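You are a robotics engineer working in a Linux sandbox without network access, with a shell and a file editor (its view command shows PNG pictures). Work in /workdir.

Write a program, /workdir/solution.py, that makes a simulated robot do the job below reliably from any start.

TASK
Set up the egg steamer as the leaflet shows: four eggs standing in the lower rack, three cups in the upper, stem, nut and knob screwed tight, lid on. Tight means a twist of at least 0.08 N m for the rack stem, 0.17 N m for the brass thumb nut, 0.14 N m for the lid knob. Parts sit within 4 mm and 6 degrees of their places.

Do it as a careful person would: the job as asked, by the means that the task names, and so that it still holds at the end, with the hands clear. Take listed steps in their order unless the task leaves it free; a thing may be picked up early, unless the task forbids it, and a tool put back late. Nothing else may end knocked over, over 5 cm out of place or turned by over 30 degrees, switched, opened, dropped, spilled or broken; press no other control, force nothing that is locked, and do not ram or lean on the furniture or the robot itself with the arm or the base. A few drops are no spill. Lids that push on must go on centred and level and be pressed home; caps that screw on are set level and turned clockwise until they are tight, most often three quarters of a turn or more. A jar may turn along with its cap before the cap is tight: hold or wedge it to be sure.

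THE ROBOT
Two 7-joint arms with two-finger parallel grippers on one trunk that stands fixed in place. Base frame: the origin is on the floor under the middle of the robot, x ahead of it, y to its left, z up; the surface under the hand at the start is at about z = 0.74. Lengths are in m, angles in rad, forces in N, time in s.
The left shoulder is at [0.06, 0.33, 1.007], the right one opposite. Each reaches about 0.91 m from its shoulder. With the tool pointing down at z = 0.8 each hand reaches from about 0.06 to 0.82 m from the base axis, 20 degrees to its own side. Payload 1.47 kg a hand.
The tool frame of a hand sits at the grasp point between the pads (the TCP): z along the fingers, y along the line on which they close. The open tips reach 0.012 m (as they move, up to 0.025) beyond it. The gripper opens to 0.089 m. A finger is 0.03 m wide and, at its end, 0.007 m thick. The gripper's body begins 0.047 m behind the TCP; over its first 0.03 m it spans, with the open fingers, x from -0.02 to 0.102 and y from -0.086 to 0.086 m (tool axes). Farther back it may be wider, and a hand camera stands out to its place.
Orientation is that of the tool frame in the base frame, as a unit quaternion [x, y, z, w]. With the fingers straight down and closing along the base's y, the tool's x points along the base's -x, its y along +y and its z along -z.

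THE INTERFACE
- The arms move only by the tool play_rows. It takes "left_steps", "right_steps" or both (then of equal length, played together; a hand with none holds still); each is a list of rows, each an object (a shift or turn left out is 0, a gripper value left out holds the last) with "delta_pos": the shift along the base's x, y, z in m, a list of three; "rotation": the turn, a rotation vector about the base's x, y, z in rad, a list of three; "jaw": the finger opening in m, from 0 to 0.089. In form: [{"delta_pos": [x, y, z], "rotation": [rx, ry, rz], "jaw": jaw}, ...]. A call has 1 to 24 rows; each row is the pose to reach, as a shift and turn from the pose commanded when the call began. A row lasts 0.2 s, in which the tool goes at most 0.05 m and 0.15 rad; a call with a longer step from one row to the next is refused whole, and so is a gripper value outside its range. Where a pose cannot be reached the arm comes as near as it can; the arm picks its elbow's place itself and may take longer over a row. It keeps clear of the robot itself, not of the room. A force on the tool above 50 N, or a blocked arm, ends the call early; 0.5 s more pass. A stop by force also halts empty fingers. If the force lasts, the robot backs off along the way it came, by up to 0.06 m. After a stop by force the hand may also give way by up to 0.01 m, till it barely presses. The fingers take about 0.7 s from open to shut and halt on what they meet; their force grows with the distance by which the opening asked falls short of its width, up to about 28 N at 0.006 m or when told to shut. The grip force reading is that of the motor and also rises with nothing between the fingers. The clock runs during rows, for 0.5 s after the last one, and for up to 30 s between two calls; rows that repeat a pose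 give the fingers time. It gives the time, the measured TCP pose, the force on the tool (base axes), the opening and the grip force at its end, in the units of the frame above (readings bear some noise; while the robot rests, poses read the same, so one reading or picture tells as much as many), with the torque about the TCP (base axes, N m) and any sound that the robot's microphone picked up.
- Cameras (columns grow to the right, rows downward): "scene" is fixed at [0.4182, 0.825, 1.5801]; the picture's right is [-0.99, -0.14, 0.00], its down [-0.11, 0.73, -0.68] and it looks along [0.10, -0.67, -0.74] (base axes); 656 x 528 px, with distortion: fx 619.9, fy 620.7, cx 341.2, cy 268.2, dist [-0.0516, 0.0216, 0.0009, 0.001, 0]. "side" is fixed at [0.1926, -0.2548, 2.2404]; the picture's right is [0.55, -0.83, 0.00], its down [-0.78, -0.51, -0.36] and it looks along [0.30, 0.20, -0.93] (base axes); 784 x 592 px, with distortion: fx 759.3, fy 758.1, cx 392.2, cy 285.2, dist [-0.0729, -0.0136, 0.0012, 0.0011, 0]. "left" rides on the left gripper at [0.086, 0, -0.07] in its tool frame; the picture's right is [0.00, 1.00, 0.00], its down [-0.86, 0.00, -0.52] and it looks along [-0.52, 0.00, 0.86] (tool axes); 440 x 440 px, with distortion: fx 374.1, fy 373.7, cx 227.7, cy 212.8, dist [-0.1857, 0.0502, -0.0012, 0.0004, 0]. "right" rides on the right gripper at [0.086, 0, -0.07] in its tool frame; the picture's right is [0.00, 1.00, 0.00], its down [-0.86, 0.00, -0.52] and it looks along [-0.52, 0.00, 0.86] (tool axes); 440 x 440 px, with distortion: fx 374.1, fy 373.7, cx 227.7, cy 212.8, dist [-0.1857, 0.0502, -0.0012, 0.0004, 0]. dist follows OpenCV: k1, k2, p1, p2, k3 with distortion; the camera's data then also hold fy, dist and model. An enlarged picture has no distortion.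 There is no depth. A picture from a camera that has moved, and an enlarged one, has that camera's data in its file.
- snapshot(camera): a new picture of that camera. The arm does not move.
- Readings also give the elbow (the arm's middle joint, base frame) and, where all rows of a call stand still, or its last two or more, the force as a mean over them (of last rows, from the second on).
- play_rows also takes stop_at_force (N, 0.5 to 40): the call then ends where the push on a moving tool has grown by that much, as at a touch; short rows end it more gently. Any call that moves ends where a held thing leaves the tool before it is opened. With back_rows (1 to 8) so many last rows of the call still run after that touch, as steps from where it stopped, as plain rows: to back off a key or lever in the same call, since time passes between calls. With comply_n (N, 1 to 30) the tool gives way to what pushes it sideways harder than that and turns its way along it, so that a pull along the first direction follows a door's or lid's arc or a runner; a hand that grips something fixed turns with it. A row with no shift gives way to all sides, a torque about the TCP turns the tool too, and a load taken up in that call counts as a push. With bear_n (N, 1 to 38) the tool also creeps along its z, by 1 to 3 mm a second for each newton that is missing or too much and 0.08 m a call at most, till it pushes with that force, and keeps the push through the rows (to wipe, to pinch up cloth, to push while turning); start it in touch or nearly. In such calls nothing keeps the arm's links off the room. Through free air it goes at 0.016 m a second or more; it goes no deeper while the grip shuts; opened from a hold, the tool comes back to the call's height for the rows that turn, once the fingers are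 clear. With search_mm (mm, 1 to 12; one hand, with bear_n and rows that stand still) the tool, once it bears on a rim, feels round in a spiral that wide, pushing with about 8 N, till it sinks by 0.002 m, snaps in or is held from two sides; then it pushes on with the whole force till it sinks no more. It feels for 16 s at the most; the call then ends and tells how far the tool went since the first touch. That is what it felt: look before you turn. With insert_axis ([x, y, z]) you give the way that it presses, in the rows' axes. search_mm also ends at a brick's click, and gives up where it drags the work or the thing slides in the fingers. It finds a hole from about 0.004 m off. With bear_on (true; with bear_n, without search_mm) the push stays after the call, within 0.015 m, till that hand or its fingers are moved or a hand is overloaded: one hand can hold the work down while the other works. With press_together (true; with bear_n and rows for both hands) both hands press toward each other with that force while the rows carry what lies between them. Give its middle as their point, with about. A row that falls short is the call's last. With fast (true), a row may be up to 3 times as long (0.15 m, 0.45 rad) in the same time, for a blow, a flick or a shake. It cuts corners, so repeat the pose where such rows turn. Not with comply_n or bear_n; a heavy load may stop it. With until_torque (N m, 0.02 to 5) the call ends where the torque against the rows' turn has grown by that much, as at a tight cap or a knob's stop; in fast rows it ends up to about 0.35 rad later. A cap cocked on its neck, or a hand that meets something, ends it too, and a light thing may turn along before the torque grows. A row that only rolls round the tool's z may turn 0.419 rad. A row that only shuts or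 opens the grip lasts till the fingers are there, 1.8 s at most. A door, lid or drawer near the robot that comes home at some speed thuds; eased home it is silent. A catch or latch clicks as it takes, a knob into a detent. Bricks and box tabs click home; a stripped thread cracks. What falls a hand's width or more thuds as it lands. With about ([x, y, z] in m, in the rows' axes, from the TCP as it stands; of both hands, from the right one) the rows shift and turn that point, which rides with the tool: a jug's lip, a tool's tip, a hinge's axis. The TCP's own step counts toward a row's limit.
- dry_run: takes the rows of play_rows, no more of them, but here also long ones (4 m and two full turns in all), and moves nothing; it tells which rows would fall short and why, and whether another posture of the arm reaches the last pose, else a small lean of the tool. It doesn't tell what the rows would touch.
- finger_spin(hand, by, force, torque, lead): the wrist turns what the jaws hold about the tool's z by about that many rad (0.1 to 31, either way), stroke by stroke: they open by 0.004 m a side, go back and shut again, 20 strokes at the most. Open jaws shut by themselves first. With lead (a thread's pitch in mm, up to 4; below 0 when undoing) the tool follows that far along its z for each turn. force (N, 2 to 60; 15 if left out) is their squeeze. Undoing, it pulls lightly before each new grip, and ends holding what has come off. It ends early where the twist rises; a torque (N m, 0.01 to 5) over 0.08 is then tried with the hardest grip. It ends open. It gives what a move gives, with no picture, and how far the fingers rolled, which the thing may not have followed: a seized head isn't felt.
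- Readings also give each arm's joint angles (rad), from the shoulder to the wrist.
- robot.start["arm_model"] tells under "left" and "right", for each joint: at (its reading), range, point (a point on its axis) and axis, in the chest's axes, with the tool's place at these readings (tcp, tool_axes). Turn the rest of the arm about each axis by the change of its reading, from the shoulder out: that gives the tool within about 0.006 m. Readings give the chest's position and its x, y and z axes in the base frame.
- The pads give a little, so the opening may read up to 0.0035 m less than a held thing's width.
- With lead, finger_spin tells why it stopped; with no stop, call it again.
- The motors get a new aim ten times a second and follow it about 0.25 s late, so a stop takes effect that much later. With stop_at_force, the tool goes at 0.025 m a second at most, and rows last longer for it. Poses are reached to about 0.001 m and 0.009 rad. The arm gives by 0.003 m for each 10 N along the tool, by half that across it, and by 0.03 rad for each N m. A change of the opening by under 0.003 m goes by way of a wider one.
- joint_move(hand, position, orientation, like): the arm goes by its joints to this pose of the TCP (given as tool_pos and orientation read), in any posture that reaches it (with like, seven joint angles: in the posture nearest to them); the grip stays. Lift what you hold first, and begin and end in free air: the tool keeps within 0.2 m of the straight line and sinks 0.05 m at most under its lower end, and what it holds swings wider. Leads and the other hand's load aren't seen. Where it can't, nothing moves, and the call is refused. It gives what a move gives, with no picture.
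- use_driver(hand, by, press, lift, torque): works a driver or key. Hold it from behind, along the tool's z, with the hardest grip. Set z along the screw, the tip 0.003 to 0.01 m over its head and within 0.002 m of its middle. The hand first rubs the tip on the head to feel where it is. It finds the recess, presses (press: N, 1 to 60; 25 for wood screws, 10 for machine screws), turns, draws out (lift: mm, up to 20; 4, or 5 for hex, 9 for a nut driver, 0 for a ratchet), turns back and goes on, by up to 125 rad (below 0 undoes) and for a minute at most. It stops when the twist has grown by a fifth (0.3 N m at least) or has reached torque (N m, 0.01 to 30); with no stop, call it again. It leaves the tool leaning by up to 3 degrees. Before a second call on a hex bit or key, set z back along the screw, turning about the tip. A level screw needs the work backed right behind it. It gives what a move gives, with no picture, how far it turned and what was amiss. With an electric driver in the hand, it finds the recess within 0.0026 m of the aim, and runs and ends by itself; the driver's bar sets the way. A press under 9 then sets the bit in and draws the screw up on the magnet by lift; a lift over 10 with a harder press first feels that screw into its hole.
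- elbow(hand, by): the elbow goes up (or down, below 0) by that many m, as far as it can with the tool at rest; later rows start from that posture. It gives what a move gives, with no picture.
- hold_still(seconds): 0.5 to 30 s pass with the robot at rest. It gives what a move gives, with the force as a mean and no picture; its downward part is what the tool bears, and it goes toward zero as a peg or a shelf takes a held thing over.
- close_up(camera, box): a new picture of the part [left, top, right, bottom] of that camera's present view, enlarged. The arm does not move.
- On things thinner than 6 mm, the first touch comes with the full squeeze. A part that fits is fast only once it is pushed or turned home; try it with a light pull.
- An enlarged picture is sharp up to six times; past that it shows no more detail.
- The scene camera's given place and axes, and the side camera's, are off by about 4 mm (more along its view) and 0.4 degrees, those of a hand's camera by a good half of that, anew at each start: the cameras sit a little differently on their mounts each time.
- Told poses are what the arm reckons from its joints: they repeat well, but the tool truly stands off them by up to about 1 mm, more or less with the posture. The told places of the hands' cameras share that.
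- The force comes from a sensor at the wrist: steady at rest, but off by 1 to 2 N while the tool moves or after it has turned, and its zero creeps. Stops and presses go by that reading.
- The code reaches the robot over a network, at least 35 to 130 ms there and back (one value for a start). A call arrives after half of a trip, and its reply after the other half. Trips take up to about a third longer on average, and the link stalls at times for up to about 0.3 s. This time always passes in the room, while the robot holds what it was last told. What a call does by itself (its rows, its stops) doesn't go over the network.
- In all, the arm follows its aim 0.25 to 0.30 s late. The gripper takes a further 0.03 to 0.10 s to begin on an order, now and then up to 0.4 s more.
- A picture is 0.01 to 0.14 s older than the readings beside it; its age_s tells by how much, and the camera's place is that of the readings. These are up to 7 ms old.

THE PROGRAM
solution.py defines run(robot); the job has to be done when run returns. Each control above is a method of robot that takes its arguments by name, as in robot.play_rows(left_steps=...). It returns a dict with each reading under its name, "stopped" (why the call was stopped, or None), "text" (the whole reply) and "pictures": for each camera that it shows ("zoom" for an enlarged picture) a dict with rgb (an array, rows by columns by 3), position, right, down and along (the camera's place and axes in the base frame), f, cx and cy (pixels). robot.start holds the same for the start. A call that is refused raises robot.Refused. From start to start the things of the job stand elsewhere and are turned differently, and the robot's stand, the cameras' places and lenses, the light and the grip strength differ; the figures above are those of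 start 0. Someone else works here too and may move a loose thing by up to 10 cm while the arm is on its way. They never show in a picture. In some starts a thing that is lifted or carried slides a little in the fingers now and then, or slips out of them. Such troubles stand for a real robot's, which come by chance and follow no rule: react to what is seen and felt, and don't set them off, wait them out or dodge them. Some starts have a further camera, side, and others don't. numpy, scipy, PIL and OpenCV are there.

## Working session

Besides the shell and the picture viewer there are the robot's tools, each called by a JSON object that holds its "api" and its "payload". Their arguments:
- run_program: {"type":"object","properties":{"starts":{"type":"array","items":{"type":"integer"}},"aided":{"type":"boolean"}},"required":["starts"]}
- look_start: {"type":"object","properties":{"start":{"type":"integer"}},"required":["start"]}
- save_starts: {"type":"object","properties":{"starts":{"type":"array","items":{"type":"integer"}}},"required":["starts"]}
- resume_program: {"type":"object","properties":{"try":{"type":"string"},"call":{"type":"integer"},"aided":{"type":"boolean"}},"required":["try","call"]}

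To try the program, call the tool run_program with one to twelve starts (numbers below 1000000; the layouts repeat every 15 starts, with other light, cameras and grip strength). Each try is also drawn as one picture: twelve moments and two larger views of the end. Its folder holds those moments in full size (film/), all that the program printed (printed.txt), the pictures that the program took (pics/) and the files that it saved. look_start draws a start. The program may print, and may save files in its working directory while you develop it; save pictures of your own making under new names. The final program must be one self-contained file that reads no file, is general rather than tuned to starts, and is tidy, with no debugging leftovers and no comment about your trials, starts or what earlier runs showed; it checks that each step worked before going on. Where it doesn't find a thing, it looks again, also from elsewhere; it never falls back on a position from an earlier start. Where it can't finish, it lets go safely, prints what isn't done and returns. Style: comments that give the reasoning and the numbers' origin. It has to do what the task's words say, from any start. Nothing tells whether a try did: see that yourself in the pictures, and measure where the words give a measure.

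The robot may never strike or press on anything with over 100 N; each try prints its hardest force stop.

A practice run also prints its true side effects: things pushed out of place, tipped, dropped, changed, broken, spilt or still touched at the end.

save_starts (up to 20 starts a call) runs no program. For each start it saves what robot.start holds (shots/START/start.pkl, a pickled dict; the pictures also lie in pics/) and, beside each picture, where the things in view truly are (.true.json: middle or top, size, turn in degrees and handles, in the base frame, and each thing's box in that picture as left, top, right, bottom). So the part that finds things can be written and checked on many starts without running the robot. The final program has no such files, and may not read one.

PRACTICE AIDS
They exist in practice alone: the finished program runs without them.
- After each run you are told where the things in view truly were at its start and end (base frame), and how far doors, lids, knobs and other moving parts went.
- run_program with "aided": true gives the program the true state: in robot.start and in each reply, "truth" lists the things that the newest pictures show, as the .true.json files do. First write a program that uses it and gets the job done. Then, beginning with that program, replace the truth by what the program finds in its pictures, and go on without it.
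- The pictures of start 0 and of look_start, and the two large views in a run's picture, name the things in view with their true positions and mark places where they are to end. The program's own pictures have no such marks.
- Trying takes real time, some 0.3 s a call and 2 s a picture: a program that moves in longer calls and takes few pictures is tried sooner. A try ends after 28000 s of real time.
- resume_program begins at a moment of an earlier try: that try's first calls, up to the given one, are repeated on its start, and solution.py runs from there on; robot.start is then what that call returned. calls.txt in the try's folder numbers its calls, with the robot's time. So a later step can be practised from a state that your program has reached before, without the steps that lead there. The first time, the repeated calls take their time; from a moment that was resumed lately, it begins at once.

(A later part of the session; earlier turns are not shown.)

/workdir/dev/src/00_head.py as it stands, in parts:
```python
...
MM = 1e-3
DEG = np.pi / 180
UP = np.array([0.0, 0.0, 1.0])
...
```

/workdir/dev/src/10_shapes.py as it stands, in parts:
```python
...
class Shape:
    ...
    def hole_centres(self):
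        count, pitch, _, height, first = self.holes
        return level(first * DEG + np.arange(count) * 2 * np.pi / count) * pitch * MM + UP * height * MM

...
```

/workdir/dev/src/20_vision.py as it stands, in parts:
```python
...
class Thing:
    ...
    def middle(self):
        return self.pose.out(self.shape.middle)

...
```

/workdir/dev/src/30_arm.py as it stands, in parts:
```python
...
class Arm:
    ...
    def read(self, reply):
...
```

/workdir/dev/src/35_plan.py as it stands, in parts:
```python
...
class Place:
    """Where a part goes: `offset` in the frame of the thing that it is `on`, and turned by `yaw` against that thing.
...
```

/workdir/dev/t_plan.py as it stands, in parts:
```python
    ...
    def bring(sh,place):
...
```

```bash
cd /workdir; sed -n 301,600p dev/src/40_job.py
```

```text
            arm.grip(max(opening, arm.width + 4 * MM))
            raise Setback(f"the fingers missed the {shape.name}")

    def take(self, plan, wary):
        arm, thing = plan.arm, plan.thing
        self.park(self.other(arm))
        self.travel(arm, plan.take, plan.take_opening)
        found = fit(thing.shape, thing.pose, [arm.look()], (3, 3, 0, 0, 0, 0), self.scene.besides(thing))
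        if wary and (found.score < 0.2 or found.apart(thing) > 4 * MM):
            raise Setback(f"the {thing.shape.name} has moved")
        if arm.move(plan.take, stop_at_force=3):
            self.scene.mark(arm.pose.out(hand_points(arm.width)[0]))
            raise Setback(f"the fingers met something beside the {thing.shape.name}")
        self.clasp(arm, thing.shape, plan.take_opening)
        arm.load, arm.plan = Thing(thing.shape, arm.pose.inverse() @ thing.pose), plan
        self.scene.things.remove(thing)
        self.go(arm, plan.take.shifted(UP * LIFT), shift=0.02)
        self.check_grip(arm)

    def check_grip(self, arm):
        if not arm.grips(arm.load.shape):
            raise Setback(f"the {arm.load.shape.name} has slipped")

    def aimed(self, plan):
        """The tool's pose that sets the part on its place, now that it is known how it sits in the hand."""
        held = plan.arm.load.pose
        pose = plan.put @ held
        pose = pose.turned(swing(pose.axis, plan.aim.axis))
        pose = pose.turned(turn(-UP * plan.place.skew(plan.thing.shape, pose)))
        return Pose(plan.place.pose.p + plan.rest, pose.R) @ held.inverse()

    def touch(self, arm, tool, entry, force):
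        """Lowers the load from a little above where it may engage. Gives how far above `tool` it came to rest."""
        above = tool.shifted(UP * max(entry + 4 * MM, arm.pose.p[2] - tool.p[2]))
        self.go(arm, Pose([*arm.pose.p[:2], above.p[2]], arm.pose.R), above, shift=0.01)
        height = arm.lower(tool, entry, force)
        self.check_grip(arm)
        return height

    def put(self, plan):
        """Sets the part down by feel. Where it lands on a rim or a stud, it is lifted and tried again a little aside:
        sliding it about would drag the loose racks along."""
        arm, thing, place = plan.arm, plan.thing, plan.place
        self.travel(arm, plan.put.shifted(UP * (place.entry + 0.035)))
        self.check_grip(arm)
        view = arm.look()
        self.check_hold(arm, view)
        if place.on.shape:
            self.recheck(place.on, [view], [Thing(thing.shape, view.tool @ arm.load.pose)])
        tool, top, sink = self.aimed(plan), place.entry, place.entry - place.thread
        if 0 < sink < 5 * MM:  # heights are only good to a millimetre or two, so feel the stud's top first
            top = self.touch(arm, tool.shifted(6 * MM * tool.R[:, 1]), top, 4)
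        enough = top - sink + (min(sink / 2, 3 * MM) or 3 * MM) if place.on.shape else 0.01
        for aside in POKES if sink else POKES[:1]:
            height = self.touch(arm, tool.shifted(aside), top, 2.5 if thing.shape.grip.gentle else 4)
            if enough < height < top - 1.5 * MM:  # on the chamfer, or rubbing
                height = arm.lower(tool.shifted(aside), top, 6)
            if height < enough:
                return self.release(plan, place.pose.p[2] + plan.rest[2] + place.thread)
        raise Setback(f"the {thing.shape.name} doesn't go down")

    def release(self, plan, height):
        arm, thing = plan.arm, plan.thing
        pose = arm.pose @ arm.load.pose
        arm.grip(plan.put_opening)
        thing.pose, thing.adrift, arm.load = Pose([*pose.p[:2], height], pose.R), False, None
        self.scene.things.append(thing)

    def set_down(self, arm):
        """Stands what the hand holds on a free spot."""
        if not arm.grips(arm.load.shape):
            return self.write_off(arm)
        thing, relief, plans = Thing(arm.load.shape, arm.pose @ arm.load.pose), self.scene.relief(), []
        righted = thing.pose.turned(swing(thing.pose.axis, UP)) if thing.pose.tilt < 30 * DEG else thing.pose
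        for stop in self.stops(thing, relief):
            pose = righted.shifted(stop.pose.p - [*righted.p[:2], thing.shape.lowest(righted)])
            tools = [pose.turned(turn(UP * heading)) @ arm.load.pose.inverse() for heading in HEADINGS]
            cost, gaps = costs([arm], tools, thing.shape.grip.width, relief)
            k = cost.argmin()
            plans.append(Plan(cost[0, k], arm, thing, stop, (arm.pose, tools[k]), (0, gaps[k])))
        self.put(min(plans, key=lambda plan: plan.cost))

    def write_off(self, arm):
        """The load has slipped. If the fingers have caught it by another part, it goes back where it came from. The next
        look will tell how it has landed."""
        plan = arm.plan
        if arm.width > 1 * MM:
            self.travel(arm, plan.take.shifted(UP * LIFT))
            arm.lower(plan.take, LIFT, 3)
            arm.grip(plan.take_opening)
        slipped, arm.load = Thing(arm.load.shape, arm.pose @ arm.load.pose), None
        if slipped.apart(plan.thing) < 0.02:
            self.scene.things.append(plan.thing)
        else:
            self.lose(slipped)

    def recover(self):
        for arm in self.arms:
            if arm.load:
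                self.set_down(arm)

    def bring(self, shape, place):
        """Brings a part to its place, by way of a stop if need be, and again if it doesn't sit right."""
        thing, handled, doubt = None, False, False
        for attempt in range(8):
            try:
                self.recover()
                if thing not in self.scene.things:
                    thing = self.find(shape, place)
                plan = self.choose(thing, place, handled)
                # A large part hides its place from the camera, in the hand and when it is on it.
                if (doubt or shape.radius > 0.05) and thing.apart(place.on) > 0.03:
                    self.examine(plan.arm, place.on, plan.put.R)
                self.examine(plan.arm, thing, plan.take.R)
                plan = self.choose(thing, place, handled)
                self.take(plan, wary=attempt < 4)
                doubt = True
                self.put(plan)
                handled, doubt = True, False
                if plan.place is place and self.misfit(plan.arm, thing, place) < 0.7:
                    thing.place = place
                    self.built.append(thing)
                    return thing
            except Setback as setback:
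                print("Trying again:", setback)
        raise Failure(f"the {shape.name} can't be brought to its place")

    def fill(self, rack, shape, depth):
        """Brings a part to each of the rack's holes. Before they are covered, one more view makes sure that none has been
        disturbed meanwhile."""
        things = [self.bring(shape, Place(rack, hole - UP * depth)) for hole in rack.shape.hole_centres()]
        arm = min(self.arms, key=lambda arm: arm.parked)
        views = [self.look_at(arm, rack, tool_axes(arm.bearing(rack.middle), STRAIGHT_DOWN))]
        for thing in things:
            found = fit(shape, thing.pose, views, (2, 2, 0, 0, 0, 0), self.scene.besides(thing))
            if found.score < 0.35 or found.apart(thing) > 3.5 * MM:
                self.built.remove(thing)
                self.bring(shape, thing.place)

    # Screwing ---------------------------------------------------------------------------------------------------

    def press(self, arm, newtons):
        """Pressing on a part keeps its base from turning along. The arm is springy: aiming 1 mm too low pushes with
        1.15 N, and pushes straight down if the aim also lies a third of that nearer to the shoulder."""
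        way = (-UP - level(arm.bearing(arm.pose.p)) / 3) * newtons / 1.15 * MM
        arm.play([{"delta_pos": (way * share).tolist()} for share in (0.5, 1)])

    def stroke(self, arm, shape, start, opening, newtons=7):
        """Turns the part down its thread by 220 degrees, and tells whether it may have met its seat. The sensor's zero
        drifts by up to 0.1 N m as the hand turns, so the stop is set above that."""
        self.go(arm, start)
        self.clasp(arm, shape, opening)
        self.press(arm, newtons)
        stopped = arm.play([{"rotation": [0, 0, -0.16 * k]} for k in range(1, 25)], until_torque=0.12)["stopped"]
        twist = arm.torque[2]
        if not stopped:
            self.press(arm, -newtons)
        arm.grip(opening)
        return stopped or twist - arm.torque[2] > SEATED

    def tighten(self, arm, shape, start, opening, newtons):
        """Turns on in steps of 2 degrees till the twist is FIRM or has stopped growing. Gives the twist, read against the
        sensor's zero in the same posture."""
        self.go(arm, start)
        zero, twists = arm.torque[2], []
        self.clasp(arm, shape, opening)
        self.press(arm, newtons)
        while len(twists) < 30:
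            arm.play([{"rotation": [0, 0, -0.04]}])
            twists.append(arm.torque[2])
            still_running = len(twists) > 5 and max(twists) < zero + SEATED
            if twists[-1] > zero + FIRM or len(twists) - np.argmax(twists) > 6 or still_running:
                break
        self.press(arm, -newtons)
        arm.grip(opening)
        return max(twists) - arm.torque[2]

    def drive(self, arm, shape, tool, opening):
        """Runs the part down and tightens it. Too light a push lets its base turn along and too hard a one makes the
        pads slip, so several are tried. The thread keeps the most twist that it has had, less what it takes to run."""
        self.travel(arm, tool(1.9), opening)
        self.go(arm, tool(1.9), stop_at_force=4)
        pushes, tries, most = PUSHES[shape], 0, 0.0
        for _ in range(24):  # twice what the longest thread takes
            if self.stroke(arm, shape, tool(1.9), opening):
                twist = self.tighten(arm, shape, tool(0.8), opening, pushes[tries % len(pushes)])
                tries, most = tries + int(twist > SEATED), max(most, twist)
                if most > TIGHT[shape] + (0.05 if tries < len(pushes) else 0.015):
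                    return self.tight.append(shape)
        raise Failure(f"the {shape.name} doesn't get tight")

    def straighten(self, arm, part, tool, opening, home):
        """Lifts what the part is screwed to just clear by it, and sets it down on its place."""
        base = part.place.on
        tool = tool.shifted((base.pose.p - tool.p) * [1, 1, 0])
        self.travel(arm, tool, opening)
        self.go(arm, tool, stop_at_force=3)
        self.clasp(arm, part.shape, opening)
        back, shift = turn(-UP * home.skew(base.shape, base.pose)), (home.pose.p - base.pose.p) * [1, 1, 0]
        goal = tool.turned(back).shifted(shift)
        self.go(arm, tool.shifted(UP * 7 * MM), goal.shifted(UP * 7 * MM), shift=2 * MM)
        arm.lower(goal, 0, 3)
        arm.grip(opening)
        base.pose = base.pose.turned(back).shifted(shift)

    def screw(self, part, round_it):
        """Screws the part tight. Its base may turn and wander with that, and is then set right in what is round it."""
        shape, base, pot = part.shape, part.place.on, self.built[0]
        hold, opening = holds(shape, [0.0])[0][2], shape.grip.width + 14 * MM

        def tool(arm, roll):
            """On the pot's axis, as the part works its way onto the axis that it is turned about."""
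            return upright([*pot.pose.p[:2], part.place.pose.p[2]], arm.bearing(pot.pose.p) + roll) @ hold

        arm = min(self.arms, key=lambda arm: strain(arm, tool(arm, 0)) + 0.5 * arm.parked)
        for attempt in range(6):
            try:
                self.park(self.other(arm))
                if shape not in self.tight:
                    if attempt:
                        self.examine(arm, base, tool(arm, 0).R)
                    self.drive(arm, shape, functools.partial(tool, arm), opening)
                home = Place(round_it, UP * (base.pose.p - round_it.pose.p)[2], yaw=pot.pose.yaw - round_it.pose.yaw)
                misfit = self.misfit(arm, base, home)
                part.pose = part.place.pose
                if misfit < 0.45 + 0.1 * attempt:
                    return
                self.straighten(arm, part, tool(arm, 0), opening, home)
            except Setback as setback:
                print("Trying again:", setback)
        raise Failure(f"the {shape.name} can't be screwed on as it should be")

    def assemble(self):
        """The leaflet's steps. The heights follow from the parts' outlines; an egg sinks 9.6 mm into its hole. The nut
        takes more twist than the pads can give the stem, and so turns that on by some 2 degrees, and the cup rack too."""
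        pot = self.built[0]
        rack = self.bring(EGG_RACK, Place(pot, UP * 5 * MM))
        stem = self.bring(STEM, Place(rack, UP * 40.5 * MM, entry=11, thread=3))
        self.screw(stem, pot)
        self.fill(rack, EGG, 9.6 * MM)
        ring = self.bring(RING, Place(pot, UP * 46 * MM, entry=6))
        yaw = pot.pose.yaw - stem.pose.yaw + rack.place.skew(EGG_RACK, rack.pose) + 2 * DEG
        upper = self.bring(CUP_RACK, Place(stem, UP * 51.8 * MM, entry=25, yaw=yaw))
        self.screw(self.bring(NUT, Place(upper, UP * 16 * MM, entry=9.5, thread=6.5)), ring)
        self.fill(upper, CUP, 15.5 * MM)
        lid = self.bring(LID, Place(ring, UP * 72 * MM, entry=6))
        self.screw(self.bring(KNOB, Place(lid, UP * 31 * MM, entry=11, thread=3)), ring)

    def retire(self):
        """Lets go of whatever is held, on the table if it can, else on what is below it, and takes the hands away."""
        for arm in self.arms:
            for step in (self.set_down, self.give_up_load, self.park):
                try:
                    if arm.load or step == self.park:
                        step(arm)
                except Setback as setback:
                    print("While letting go:", setback)

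    def give_up_load(self, arm):
        arm.move(arm.pose.shifted(UP * (TABLE - 0.005 - arm.load.shape.lowest(arm.pose @ arm.load.pose))), shift=2 * MM,
                 stop_at_force=3)
        arm.grip(arm.width + 2 * GAPS[0])
        arm.load = None

    def undone(self):
        missing = {shape: count - sum(thing.shape is shape for thing in self.built) for shape, count in NEEDED.items()}
        return ([f"{count} {shape.name} to be put in place" for shape, count in missing.items() if count and shape is not POT]
                + [f"the {shape.name} to be screwed tight" for shape in TIGHT if shape not in self.tight])


def run(robot):
    job = Job(robot)
    try:
        job.survey()
        job.assemble()
        print("The steamer is set up.")
    except (Setback, Failure) as failure:
        print(f"Stopped, as {failure}. Not done:", "; ".join(job.undone()) or "the last check")
    job.retire()
```

```bash
cd /workdir; cat dev/t_plan.py; cat dev/build.sh; ls /tmp/scene*.pkl; (time python3 dev/t_plan.py 16 17 18 19 20 21 22 23 24 25 26 27 28 29 30) 2>&1 | cut -c1-220 | tail -80
```

```text
exec(open('/workdir/dev/dv.py').read())
def show(p):
    f=lambda t:f"h{np.degrees(tool_heading(t)):.0f} l{np.degrees(angle_between(t.axis,-UP)):.0f}"
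    g=p.held.out([0,0,p.thing.shape.grip.height])
    return f"{p.arm.side[0]} c{p.cost:.1f} {f(p.take)}>{f(p.put)} o{g[0]*1e3:.0f} d{(tip_reach(p.thing.shape.grip.width)-g[2])*1e3:.1f} g{(p.take_opening-p.thing.shape.grip.width)*500:.0f},{(p.put_opening-p.thing.shape.grip.width)*500:.0f}".replace(' g10,10','').replace('o-0','o0').replace(' o0','')+(f" t{np.degrees(p.aim.tilt):.0f}" if p.aim.tilt>0.02 else '')
_rel=Scene.relief
def _r(s,w=(),c=1.0,**k):
    s.cl=k.get('clutter',c); return _rel(s,w,s.cl)
Scene.relief=_r
for n in map(int,sys.argv[1:]):
    arms,V,T=load_survey(n); J=object.__new__(Job); J.scene=S=scene_of(n); J.arms=list(arms.values()); J.lost={}
    pot=S.all(POT)[0]; pot.pose=upright(pot.pose.p,wrap(pot.pose.yaw,np.pi)); J.built=[pot]; out=[]
    def bring(sh,place):
        t=J.find(sh); s=f"{sh.name} {t.middle[:2]}"+(f" tilt{np.degrees(t.pose.tilt):.0f}" if t.pose.tilt>.1 else '')+':'; worst=0
        for k in range(4):
            try: p=J.choose(t,place,k>0)
            except Setback: s+=' NONE'; worst=99; break
            s+=' '+show(p)+(f' cl{S.cl}' if S.cl<1 else '')+' |'; t.pose=p.aim; worst=max(worst,p.cost+9*(S.cl<1))
            if p.place is place: break
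        if worst>6: out.append(s)
        t.pose=place.pose; t.place=place; J.built.append(t); return t
    J.bring=bring; J.screw=lambda *a:None
    if n==24:
        S.all(STEM)[0].pose=upright(np.array([t for t in T if t['name']=='rack stem'][0]['centre'])-STEM.middle)
    J.assemble(); print(n,'\n   '.join(out),flush=True)
#!/bin/bash
# usage: dev/build.sh [extra dev files...]   (no extras = final program)
cd /workdir
python3 - "$@" <<'P'
import sys,glob
parts=[open(f).read().strip('\n') for f in sorted(glob.glob('dev/src/*.py'))+sys.argv[1:]]
open('solution.py','w').write('\n\n\n'.join(parts)+'\n')
compile(open('solution.py').read(),'solution.py','exec')
P
wc -l solution.py
/tmp/scene16.pkl
/tmp/scene17.pkl
/tmp/scene18.pkl
/tmp/scene19.pkl
/tmp/scene20.pkl
/tmp/scene21.pkl
/tmp/scene22.pkl
/tmp/scene23.pkl
/tmp/scene24.pkl
/tmp/scene25.pkl
/tmp/scene26.pkl
/tmp/scene27.pkl
/tmp/scene28.pkl
/tmp/scene29.pkl
/tmp/scene30.pkl
Traceback (most recent call last):
  File "/workdir/dev/src/30_arm.py", line 72, in call
    return self.read(getattr(self.robot, control)(**arguments))
                     ~~~~~~~^^^^^^^^^^^^^^^^^^^^^
AttributeError: type object 'RB' has no attribute 'play_rows'

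During handling of the above exception, another exception occurred:

Traceback (most recent call last):
  File "/workdir/dev/t_plan.py", line 25, in <module>
    J.assemble(); print(n,'\n   '.join(out),flush=True)
    ~~~~~~~~~~^^
  File "/workdir/dev/src/40_job.py", line 540, in assemble
    self.fill(rack, EGG, 9.6 * MM)
    ~~~~~~~~~^^^^^^^^^^^^^^^^^^^^^
  File "/workdir/dev/src/40_job.py", line 433, in fill
    views = [self.look_at(arm, rack, tool_axes(arm.bearing(rack.middle), STRAIGHT_DOWN))]
             ~~~~~~~~~~~~^^^^^^^^^^^^^^^^^^^^^^^^^^^^^^^^^^^^^^^^^^^^^^^^^^^^^^^^^^^^^^^
  File "/workdir/dev/src/40_job.py", line 119, in look_at
    self.park(self.other(arm))
    ~~~~~~~~~^^^^^^^^^^^^^^^^^
  File "/workdir/dev/src/40_job.py", line 81, in park
    self.travel(arm, self.station(arm), OPEN)
    ~~~~~~~~~~~^^^^^^^^^^^^^^^^^^^^^^^^^^^^^^
  File "/workdir/dev/src/40_job.py", line 65, in travel
    self.go(arm, *path[1:], end, jaw=opening)
    ~~~~~~~^^^^^^^^^^^^^^^^^^^^^^^^^^^^^^^^^^
  File "/workdir/dev/src/40_job.py", line 44, in go
    stopped = arm.move(*stops, **options)
  File "/workdir/dev/src/30_arm.py", line 128, in move
    stopped = self.play(self.rows(poses[:24], jaw), **options)["stopped"]
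              ~~~~~~~~~^^^^^^^^^^^^^^^^^^^^^^^^^^^^^^^^^^^^^^^
  File "/workdir/dev/src/30_arm.py", line 122, in play
    return self.call("play_rows", **{self.side + "_steps": rows}, **options)
           ~~~~~~~~~^^^^^^^^^^^^^^^^^^^^^^^^^^^^^^^^^^^^^^^^^^^^^^^^^^^^^^^^
  File "/workdir/dev/src/30_arm.py", line 73, in call
    except self.robot.Refused as refusal:
           ^^^^^^^^^^^^^^^^^^
AttributeError: type object 'RB' has no attribute 'Refused'

real	0m8.104s
user	0m9.258s
sys	0m0.168s
```

```bash
cd /workdir; cat dev/hooks.py; cat dev/t_dropper.py
```

```text
# ---- dev hooks: logging against the truth, checkpoints, resume ----
import pickle as _pk, time as _time, traceback as _tb, io as _io, os as _os
np.set_printoptions(precision=1, suppress=True, linewidth=200)
RESUME = None   # (folder, step)
STOP_AFTER = 99
_NAMES = {'steamer pot': POT, 'egg rack': EGG_RACK, 'steamer ring': RING, 'cup rack': CUP_RACK, 'glass steamer lid': LID,
          'brown hen egg': EGG, 'poaching cup': CUP, 'rack stem': STEM, 'brass thumb nut': NUT, 'lid knob': KNOB}
_SH = {s.name: s for s in list(NEEDED) + [TRAY, LEAFLET, EGG_HOLDER]}
class D: calls = 0; t = 0; truth = []; step = 0; pic = 0; f = None; last = None; job = None
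def log(*a):
    if D.f is None: D.f = open('dev.log', 'w')
    print(f'[{D.calls} {D.t:.0f}s]', *a, file=D.f, flush=True)
class Logged:
    def __init__(s, r): s.r = r; s.start = r.start; s.Refused = r.Refused
    def __getattr__(s, name):
        def call(**k):
            try: rep = getattr(s.r, name)(**k)
            except s.r.Refused as e:
                D.calls += 1; log('REFUSED', name, str(e)[:200]); raise
            D.calls += 1; D.t = rep.get('t', D.t); D.last = rep
            if rep.get('truth') and name in ('snapshot', 'close_up'): D.truth = rep['truth']
            if name == 'hold_still': log('  settle')
            if name == 'play_rows': D.text = rep.get('text', '')
            if rep.get('stopped') and 'as was asked' not in str(rep['stopped']) and 'torque grew' not in str(rep['stopped']): log('  stopped:', str(rep['stopped'])[:150])
            if 'right_elbow' in rep and rep['right_elbow'][1] < -0.48: log('  ELBOW', np.array(rep['right_elbow']) * 1e3)
            for key in rep:
                if 'sound' in key or 'heard' in key: log('  SOUND', key, rep[key])
            return rep
        return call
class _P(_pk.Pickler):
    def persistent_id(s, o):
        if isinstance(o, (Shape, Board)): return ('shape', o.name)
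        if o in (Thing, Pose, Scene) if isinstance(o, type) else False: return ('class', o.__name__)
class _U(_pk.Unpickler):
    def persistent_load(s, k): return _SH[k[1]] if k[0] == 'shape' else globals()[k[1]]
def _plain(t): return None if t is None else (t.shape.name, t.pose.p, t.pose.R, t.score)
def _thing(x): return None if x is None else Thing(_SH[x[0]], Pose(x[1], x[2]), x[3])
def err(shape, pose):
    m = pose.out(shape.middle)
    L = [t for t in D.truth if _NAMES.get(t['name']) is shape and np.linalg.norm(np.array(t['centre']) - m) < 0.03]
    s = f"at {(m * 1e3).round(1)} tilt {np.degrees(pose.tilt):.1f}"
    if not L: return s
    t = min(L, key=lambda t: np.linalg.norm(np.array(t['centre']) - m))
    y = f" dyaw {np.degrees(wrap(pose.yaw - (t['yaw'] + 90) * DEG, 2 * np.pi / shape.folds)):.1f}" if shape.folds else ''
    return s + f"/{t['tilt']} ERR {(m - t['centre']) * 1e3}{y}"
def hook(cls, name, after=None, before=None):
    f = getattr(cls, name)
    def g(self, *a, **k):
        pre = before(self, *a, **k) if before else None
        r = f(self, *a, **k)
        if after: after(self, r, pre, *a, **k)
        return r
    setattr(cls, name, g)
def _saved(arm, view, pre):
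    D.pic += 1; view.n = D.pic
    j = D.job
    _pk.dump(dict(picture=D.last['pictures'][arm.side], side=arm.side, p=arm.pose.p, R=arm.pose.R, width=arm.width,
                  mount=(arm.mount.p, arm.mount.R), wood=arm.wood, load=_plain(arm.load), truth=D.truth, call=D.calls,
                  things=[_plain(t) for t in j.scene.things]), open(f'v{D.pic:03d}.pkl', 'wb'))
hook(Arm, 'look', _saved)
def _show(p):
    f = lambda t: f"h{np.degrees(tool_heading(t)):.0f} l{np.degrees(angle_between(t.axis, -UP)):.0f}"
    gr = p.thing.shape.grip; g = p.held.out([0, 0, gr.height])
    return (f"{p.arm.side[0]} c{p.cost:.1f} {f(p.take)} > {f(p.put)} off{g[0] * 1e3:.0f} d{(tip_reach(gr.width) - g[2]) * 1e3:.1f} "
            f"gaps{(p.take_opening - gr.width) * 500:.0f},{(p.put_opening - gr.width) * 500:.0f} to {p.place.pose.p * 1e3}")
hook(Job, 'take', lambda j, r, pre, p, **k: log(f'  took w{p.arm.width * 1e3:.1f} f{p.arm.squeeze:.0f} off{(p.arm.pose.p - p.take.p) * 1e3}'),
     lambda j, p, **k: log('  plan', _show(p)))
hook(Job, 'confirm', lambda j, r, pre, arm, t, *a, **k: log(f'  examine {[v.n for v in r] or ("NOT THERE", D.pic)} {t.shape.name} s{t.score:.2f}', err(t.shape, t.pose)))
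hook(Job, 'check_hold', lambda j, r, pre, arm, v: log(f'  hold [{v.n}] moved {(arm.load.pose.out(arm.load.shape.middle) - pre.out(arm.load.shape.middle)) * 1e3} turned {np.degrees(turn_of(arm.load.pose.R @ pre.R.T))}', err(arm.load.shape, v.tool @ arm.load.pose)),
     lambda j, arm, v: arm.load.pose)
hook(Job, 'aimed', lambda j, r, pre, p: p.place.on.shape and log('  on', p.place.on.shape.name, err(p.place.on.shape, p.place.on.pose)))
hook(Arm, 'lower', lambda a, r, pre, goal, *x, **k: log(f'  lower -> {r * 1e3:.1f} xy {(a.pose.p - goal.p)[:2] * 1e3} F {a.force - pre}'), lambda a, *x, **k: a.force)
def _sat(j, r, pre, arm, t, place):
    log(f'  sits {r:.2f} off {(t.middle - place.pose.out(t.shape.middle)) * 1e3} yaw {np.degrees(wrap(t.pose.yaw - place.pose.yaw, 2 * np.pi / max(t.shape.folds, 1))) * bool(t.shape.folds):.1f}', err(t.shape, t.pose))
hook(Job, 'misfit', _sat)
hook(Job, 'find', lambda j, r, pre, sh, *a: pre and log('  found', sh.name, f's{r.score:.2f}', err(sh, r.pose)), lambda j, sh, *a: sh in j.lost)
hook(Scene, 'dropped', lambda s, r, pre, sh, *a: log(f'  dropped [{D.pic}]', *[f'{t.middle * 1e3} t{np.degrees(t.pose.tilt):.0f} s{t.score:.2f}/{t.seen:.1f};' for t in r[:4]]))
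hook(Scene, 'suspects', lambda s, r, pre, sh, *a: log(f'  suspects [{D.pic}]', *[f'{t.middle[:2] * 1e3} t{np.degrees(t.pose.tilt):.0f} s{t.score:.2f}/{t.seen:.1f};' for t in r[:4]]))
hook(Job, 'straighten', None, lambda j, *a: log('  straighten'))
hook(Job, 'set_down', None, lambda j, arm: log(f'  set_down w{arm.width * 1e3:.1f}'))
hook(Job, 'follow_pot', lambda j, r, pre: log('  follow_pot', err(POT, j.built[0].pose)))
def _str(j, r, pre, arm, *a):
    D.strokes = getattr(D, 'strokes', 0) + 1
    if r: log(f'  stroke {D.strokes} {arm.side} roll {arm.roll(arm.pose):.2f}')
hook(Job, 'stroke', _str)
hook(Job, 'drive', None, lambda *a: setattr(D, 'strokes', 0))
_fit = fit
def fit(shape, pose, views, priors, *a, **k):
    r = _fit(shape, pose, views, priors, *a, **k)
    if priors == (3, 3, 0, 0, 0, 0): log(f'  last look [{views[0].n}] s{r.score:.2f} seen {r.seen:.2f} {(r.pose.p - pose.p)[:2] * 1e3}')
    if priors == (2, 2, 0, 0, 0, 0): log(f'  verify [{views[0].n}] {shape.name} s{r.score:.2f} {(r.pose.p - pose.p)[:2] * 1e3}')
    if priors == (2, 2, 0, 0, 0, 1): log(f'  recheck {shape.name} s{r.score:.2f} seen {r.seen:.2f} {(r.pose.p - pose.p)[:2] * 1e3}')
    return r
hook(Failure, '__init__', lambda s, r, pre, *a: log('FAILURE', *a))
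def _tw(j, arm, *a): D.tw = []; return arm.torque[2]
hook(Arm, 'play', lambda a, r, pre, *x, **k: hasattr(D, 'tw') and D.tw.append(round(a.torque[2] * 100)))
hook(Job, 'tighten', lambda j, r, pre, arm, sh, s, o, n: log(f'  tighten {n}N -> {r:.2f}', *D.tw), _tw)
hook(Arm, 'unfold', None, lambda a, p: D.step > 1 and log('  unfold', a.side, a.joints))
def _sb(s, r, pre, *a):
    log('SETBACK', *a)
    if 'falls short' in str(a): log('   ', [x.joints.round(2).tolist() for x in D.job.arms], getattr(D, 'text', '')[:400])
hook(Setback, '__init__', _sb)
def _save(job):
    s = job.scene
    _pk.dump(dict(things=[_plain(t) for t in s.things], built=[s.things.index(t) for t in job.built], clutter=s.clutter, known=s.known,
                  arms=[(a.mount.p, a.mount.R, a.wood, a.parked) for a in job.arms], calls=D.calls), open(f'state{D.step}.pkl', 'wb'))
def _load(job, path):
    d = _pk.load(open(path, 'rb')); s = job.scene
    s.things = [_thing(x) for x in d['things']]; s.clutter, s.known = d['clutter'], d['known']; job.built = [s.things[k] for k in d['built']]
    for a, (p, R, wood, parked) in zip(job.arms, d['arms']): a.mount, a.wood, a.parked = Pose(p, R), wood, parked
    D.calls = d['calls']
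class Enough(BaseException): pass
def _step(name):
    f = getattr(Job, name)
    def g(self, *a, **k):
        if getattr(D, 'inside', False): return f(self, *a, **k)
        D.step += 1; D.job = self
        if RESUME and D.step < RESUME[1]:
            if name == 'survey': _load(self, f'{RESUME[0]}/state{RESUME[1]}.pkl'); D.k = 0
            if name == 'screw': self.tight.append(a[0].shape)
            if name == 'bring': D.k += 1; self.built[D.k].place = a[1]; return self.built[D.k]
            return
        if D.step > STOP_AFTER: _save(self); log(f'END before step {D.step}'); raise Enough
        if name != 'survey': _save(self)
        log(f'STEP {D.step} {name}', getattr(a[0], 'name', None) or getattr(getattr(a[0], 'shape', None), 'name', '') if a else '')
        D.inside = True
        try: return f(self, *a, **k)
        finally: D.inside = False
    setattr(Job, name, g)
for _n in ('survey', 'bring', 'screw'): _step(_n)
_fill = Job.fill
def _fill2(self, rack, shape, depth):
    if not (RESUME and D.step + rack.shape.holes[0] < RESUME[1]): return _fill(self, rack, shape, depth)
    for hole in rack.shape.hole_centres(): self.bring(shape, Place(rack, hole - UP * depth))
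Job.fill = _fill2
_run = run
def run(robot):
    if RESUME:
        Arm.calibrate = lambda s, p: None
        if 'arm_model' not in robot.start:
            robot.start['arm_model'] = _pk.load(open('/workdir/shots/0/start.pkl', 'rb'))['arm_model']
        robot.start.setdefault('pictures', {})
        for s in ('left', 'right'): robot.start['pictures'].setdefault(s, None)
    try: _run(Logged(robot))
    except Enough: pass
    except Exception: log(_tb.format_exc()); print(_tb.format_exc()[-200:])
    log('DONE')
# ---- dev: lets parts go over the steamer, to practise finding them there ----
_put0 = Job.put
class DR: rng = None; done = set()
_P_DROP = {EGG_RACK: 0.3, STEM: 0.3, RING: 0.3, CUP_RACK: 0.35, NUT: 0.4, CUP: 0.5, LID: 0.6, KNOB: 0.7}
def _put_drop(self, plan):
    shape, arm = plan.thing.shape, plan.arm
    if DR.rng is None: DR.rng = np.random.default_rng(int(self.built[0].pose.p[0] * 1e7))
    if plan.place.on in self.built and shape in _P_DROP and shape not in DR.done:
        DR.done.add(shape)
        if DR.rng.random() < _P_DROP[shape]:
            back = DR.rng.uniform(0, 0.035 if shape.radius > 0.05 else 0.06)
            self.travel(arm, plan.put.shifted(UP * (plan.place.entry + 0.035) + unit((plan.take.p - plan.put.p) * [1, 1, 0]) * back))
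            arm.grip(arm.width + 0.012); arm.call('hold_still', seconds=1.0); arm.move(arm.pose.shifted(UP * 0.03)); arm.grip(0)
            raise Setback(f'DROP TEST {shape.name} back {back * 1e3:.0f}')
    return _put0(self, plan)
Job.put = _put_drop
```

```bash
cd /workdir; python3 - <<'E'
s=open('dev/t_plan.py').read()
s=s.replace("J.bring=bring; J.screw=lambda *a:None","J.bring=bring; J.screw=lambda *a:None; J.fill=lambda rack,shape,depth:[bring(shape,Place(rack,h-UP*depth)) for h in rack.shape.hole_centres()]; J.check_in=lambda:None; J.examine=lambda *a:None\n    for a in J.arms: a.middle=pot.middle[1]")
open('dev/t_plan.py','w').write(s)
E
(python3 dev/t_plan.py 16 17 18 19 20 21 22 23 > /tmp/p1.txt 2>&1 & python3 dev/t_plan.py 24 25 26 27 28 29 30 > /tmp/p2.txt 2>&1; wait); cat /tmp/p1.txt /tmp/p2.txt | cut -c1-200
```

```text
16 knob [ 0.92 -0.45]: r c11.5 h0 l45>h-60 l45 d6.0 | r c0.2 h53 l0>h24 l0 d11.0 |
17 cup [0.93 0.26]: l c14.0 h-15 l52>h60 l52 d4.0 g6,10 | l c0.7 h-52 l0>h-51 l0 d4.0 |
18 nut [ 0.89 -0.28]: r c10.0 h30 l37>h63 l37 o-9 d2.0 |
   cup [0.91 0.28]: l c7.0 h-15 l37>h45 l37 d10.0 | l c0.8 h-64 l0>h-61 l0 d4.0 |
19 nut [ 0.86 -0.46]: r c7.0 h-15 l30>h2 l30 o-9 d5.0 |
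20 nut [ 0.91 -0.36]: r c12.0 h15 l45>h105 l45 o-9 d3.5 | r c0.1 h65 l0>h22 l0 d6.5 |
21 nut [ 0.84 -0.58]: r c8.6 h-15 l30>h61 l30 o-5 d2.0 |
22 nut [ 0.88 -0.33]: r c7.6 h0 l30>h57 l30 o-9 d5.0 |
   cup [0.85 0.4 ]: l c7.6 h0 l22>h-123 l23 o-5 d1.0 |
   knob [ 0.93 -0.39]: r c11.7 h-15 l45>h-60 l45 d4.0 | l c0.3 h-37 l0>h-26 l0 d11.0 |
23 egg [0.42 0.25] tilt15: l c6.3 h-87 l7>h-29 l7 d6.0 g10,3 |
   nut [ 0.89 -0.31]: r c7.9 h0 l30>h62 l30 o-5 d2.0 |
   cup [0.93 0.35]: l c11.0 h-15 l45>h60 l45 d2.0 | l c1.3 h-49 l0>h59 l0 d4.0 |
24 nut [ 0.87 -0.46]: r c7.3 h-15 l30>h2 l30 o-9 d5.0 |
   cup [0.9  0.31]: l c6.7 h-15 l37>h45 l37 d10.0 | r c1.1 h41 l0>h58 l0 d4.0 |
Traceback (most recent call last):
  File "/workdir/dev/src/30_arm.py", line 72, in call
    return self.read(getattr(self.robot, control)(**arguments))
                     ~~~~~~~^^^^^^^^^^^^^^^^^^^^^
AttributeError: type object 'RB' has no attribute 'play_rows'

During handling of the above exception, another exception occurred:

Traceback (most recent call last):
  File "/workdir/dev/t_plan.py", line 26, in <module>
    J.assemble(); print(n,'\n   '.join(out),flush=True)
    ~~~~~~~~~~^^
  File "/workdir/dev/src/40_job.py", line 547, in assemble
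    self.screw(self.bring(KNOB, Place(lid, UP * 31 * MM, entry=11, thread=3)), ring)
               ~~~~~~~~~~^^^^^^^^^^^^^^^^^^^^^^^^^^^^^^^^^^^^^^^^^^^^^^^^^^^^
  File "/workdir/dev/t_plan.py", line 14, in bring
    t=J.find(sh); s=f"{sh.name} {t.middle[:2]}"+(f" tilt{np.degrees(t.pose.tilt):.0f}" if t.pose.tilt>.1 else '')+':'; worst=0
  File "/workdir/dev/src/40_job.py", line 173, in find
    self.park(arm)
    ~~~~~~~~~^^^^^
  File "/workdir/dev/src/40_job.py", line 81, in park
    self.travel(arm, self.station(arm), OPEN)
    ~~~~~~~~~~~^^^^^^^^^^^^^^^^^^^^^^^^^^^^^^
  File "/workdir/dev/src/40_job.py", line 65, in travel
    self.go(arm, *path[1:], end, jaw=opening)
    ~~~~~~~^^^^^^^^^^^^^^^^^^^^^^^^^^^^^^^^^^
  File "/workdir/dev/src/40_job.py", line 44, in go
    stopped = arm.move(*stops, **options)
  File "/workdir/dev/src/30_arm.py", line 128, in move
    stopped = self.play(self.rows(poses[:24], jaw), **options)["stopped"]
              ~~~~~~~~~^^^^^^^^^^^^^^^^^^^^^^^^^^^^^^^^^^^^^^^
  File "/workdir/dev/src/30_arm.py", line 122, in play
    return self.call("play_rows", **{self.side + "_steps": rows}, **options)
           ~~~~~~~~~^^^^^^^^^^^^^^^^^^^^^^^^^^^^^^^^^^^^^^^^^^^^^^^^^^^^^^^^
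  File "/workdir/dev/src/30_arm.py", line 73, in call
    except self.robot.Refused as refusal:
           ^^^^^^^^^^^^^^^^^^
AttributeError: type object 'RB' has no attribute 'Refused'
```

```bash
cd /workdir; python3 - <<'E'
p='dev/src/00_head.py'
s=open(p).read()
doc='''"""Sets up the egg steamer as the leaflet shows: egg rack, stem, four eggs, ring, cup rack, nut, three cups, lid, knob.

The hands' cameras survey the table, and every part is found by fitting its outline to the edges in the pictures. For
each part a hold is chosen that fits both where it lies and where it goes. The part is looked at closely before it is
taken, looked at in the hand, set down by feel and looked at again in its place. What has been moved, has slipped or
has fallen over is sought anew. Stem, nut and knob are turned stroke by stroke till the wrist feels that they are tight.

Lengths are in m and angles in rad, unless MM or DEG says otherwise.
"""

'''
if not s.startswith('"""'): open(p,'w').write(doc+s)
E
cp -r dev/src dev/snap/src_029; dev/build.sh dev/hooks.py
```

```text
1999 solution.py
```

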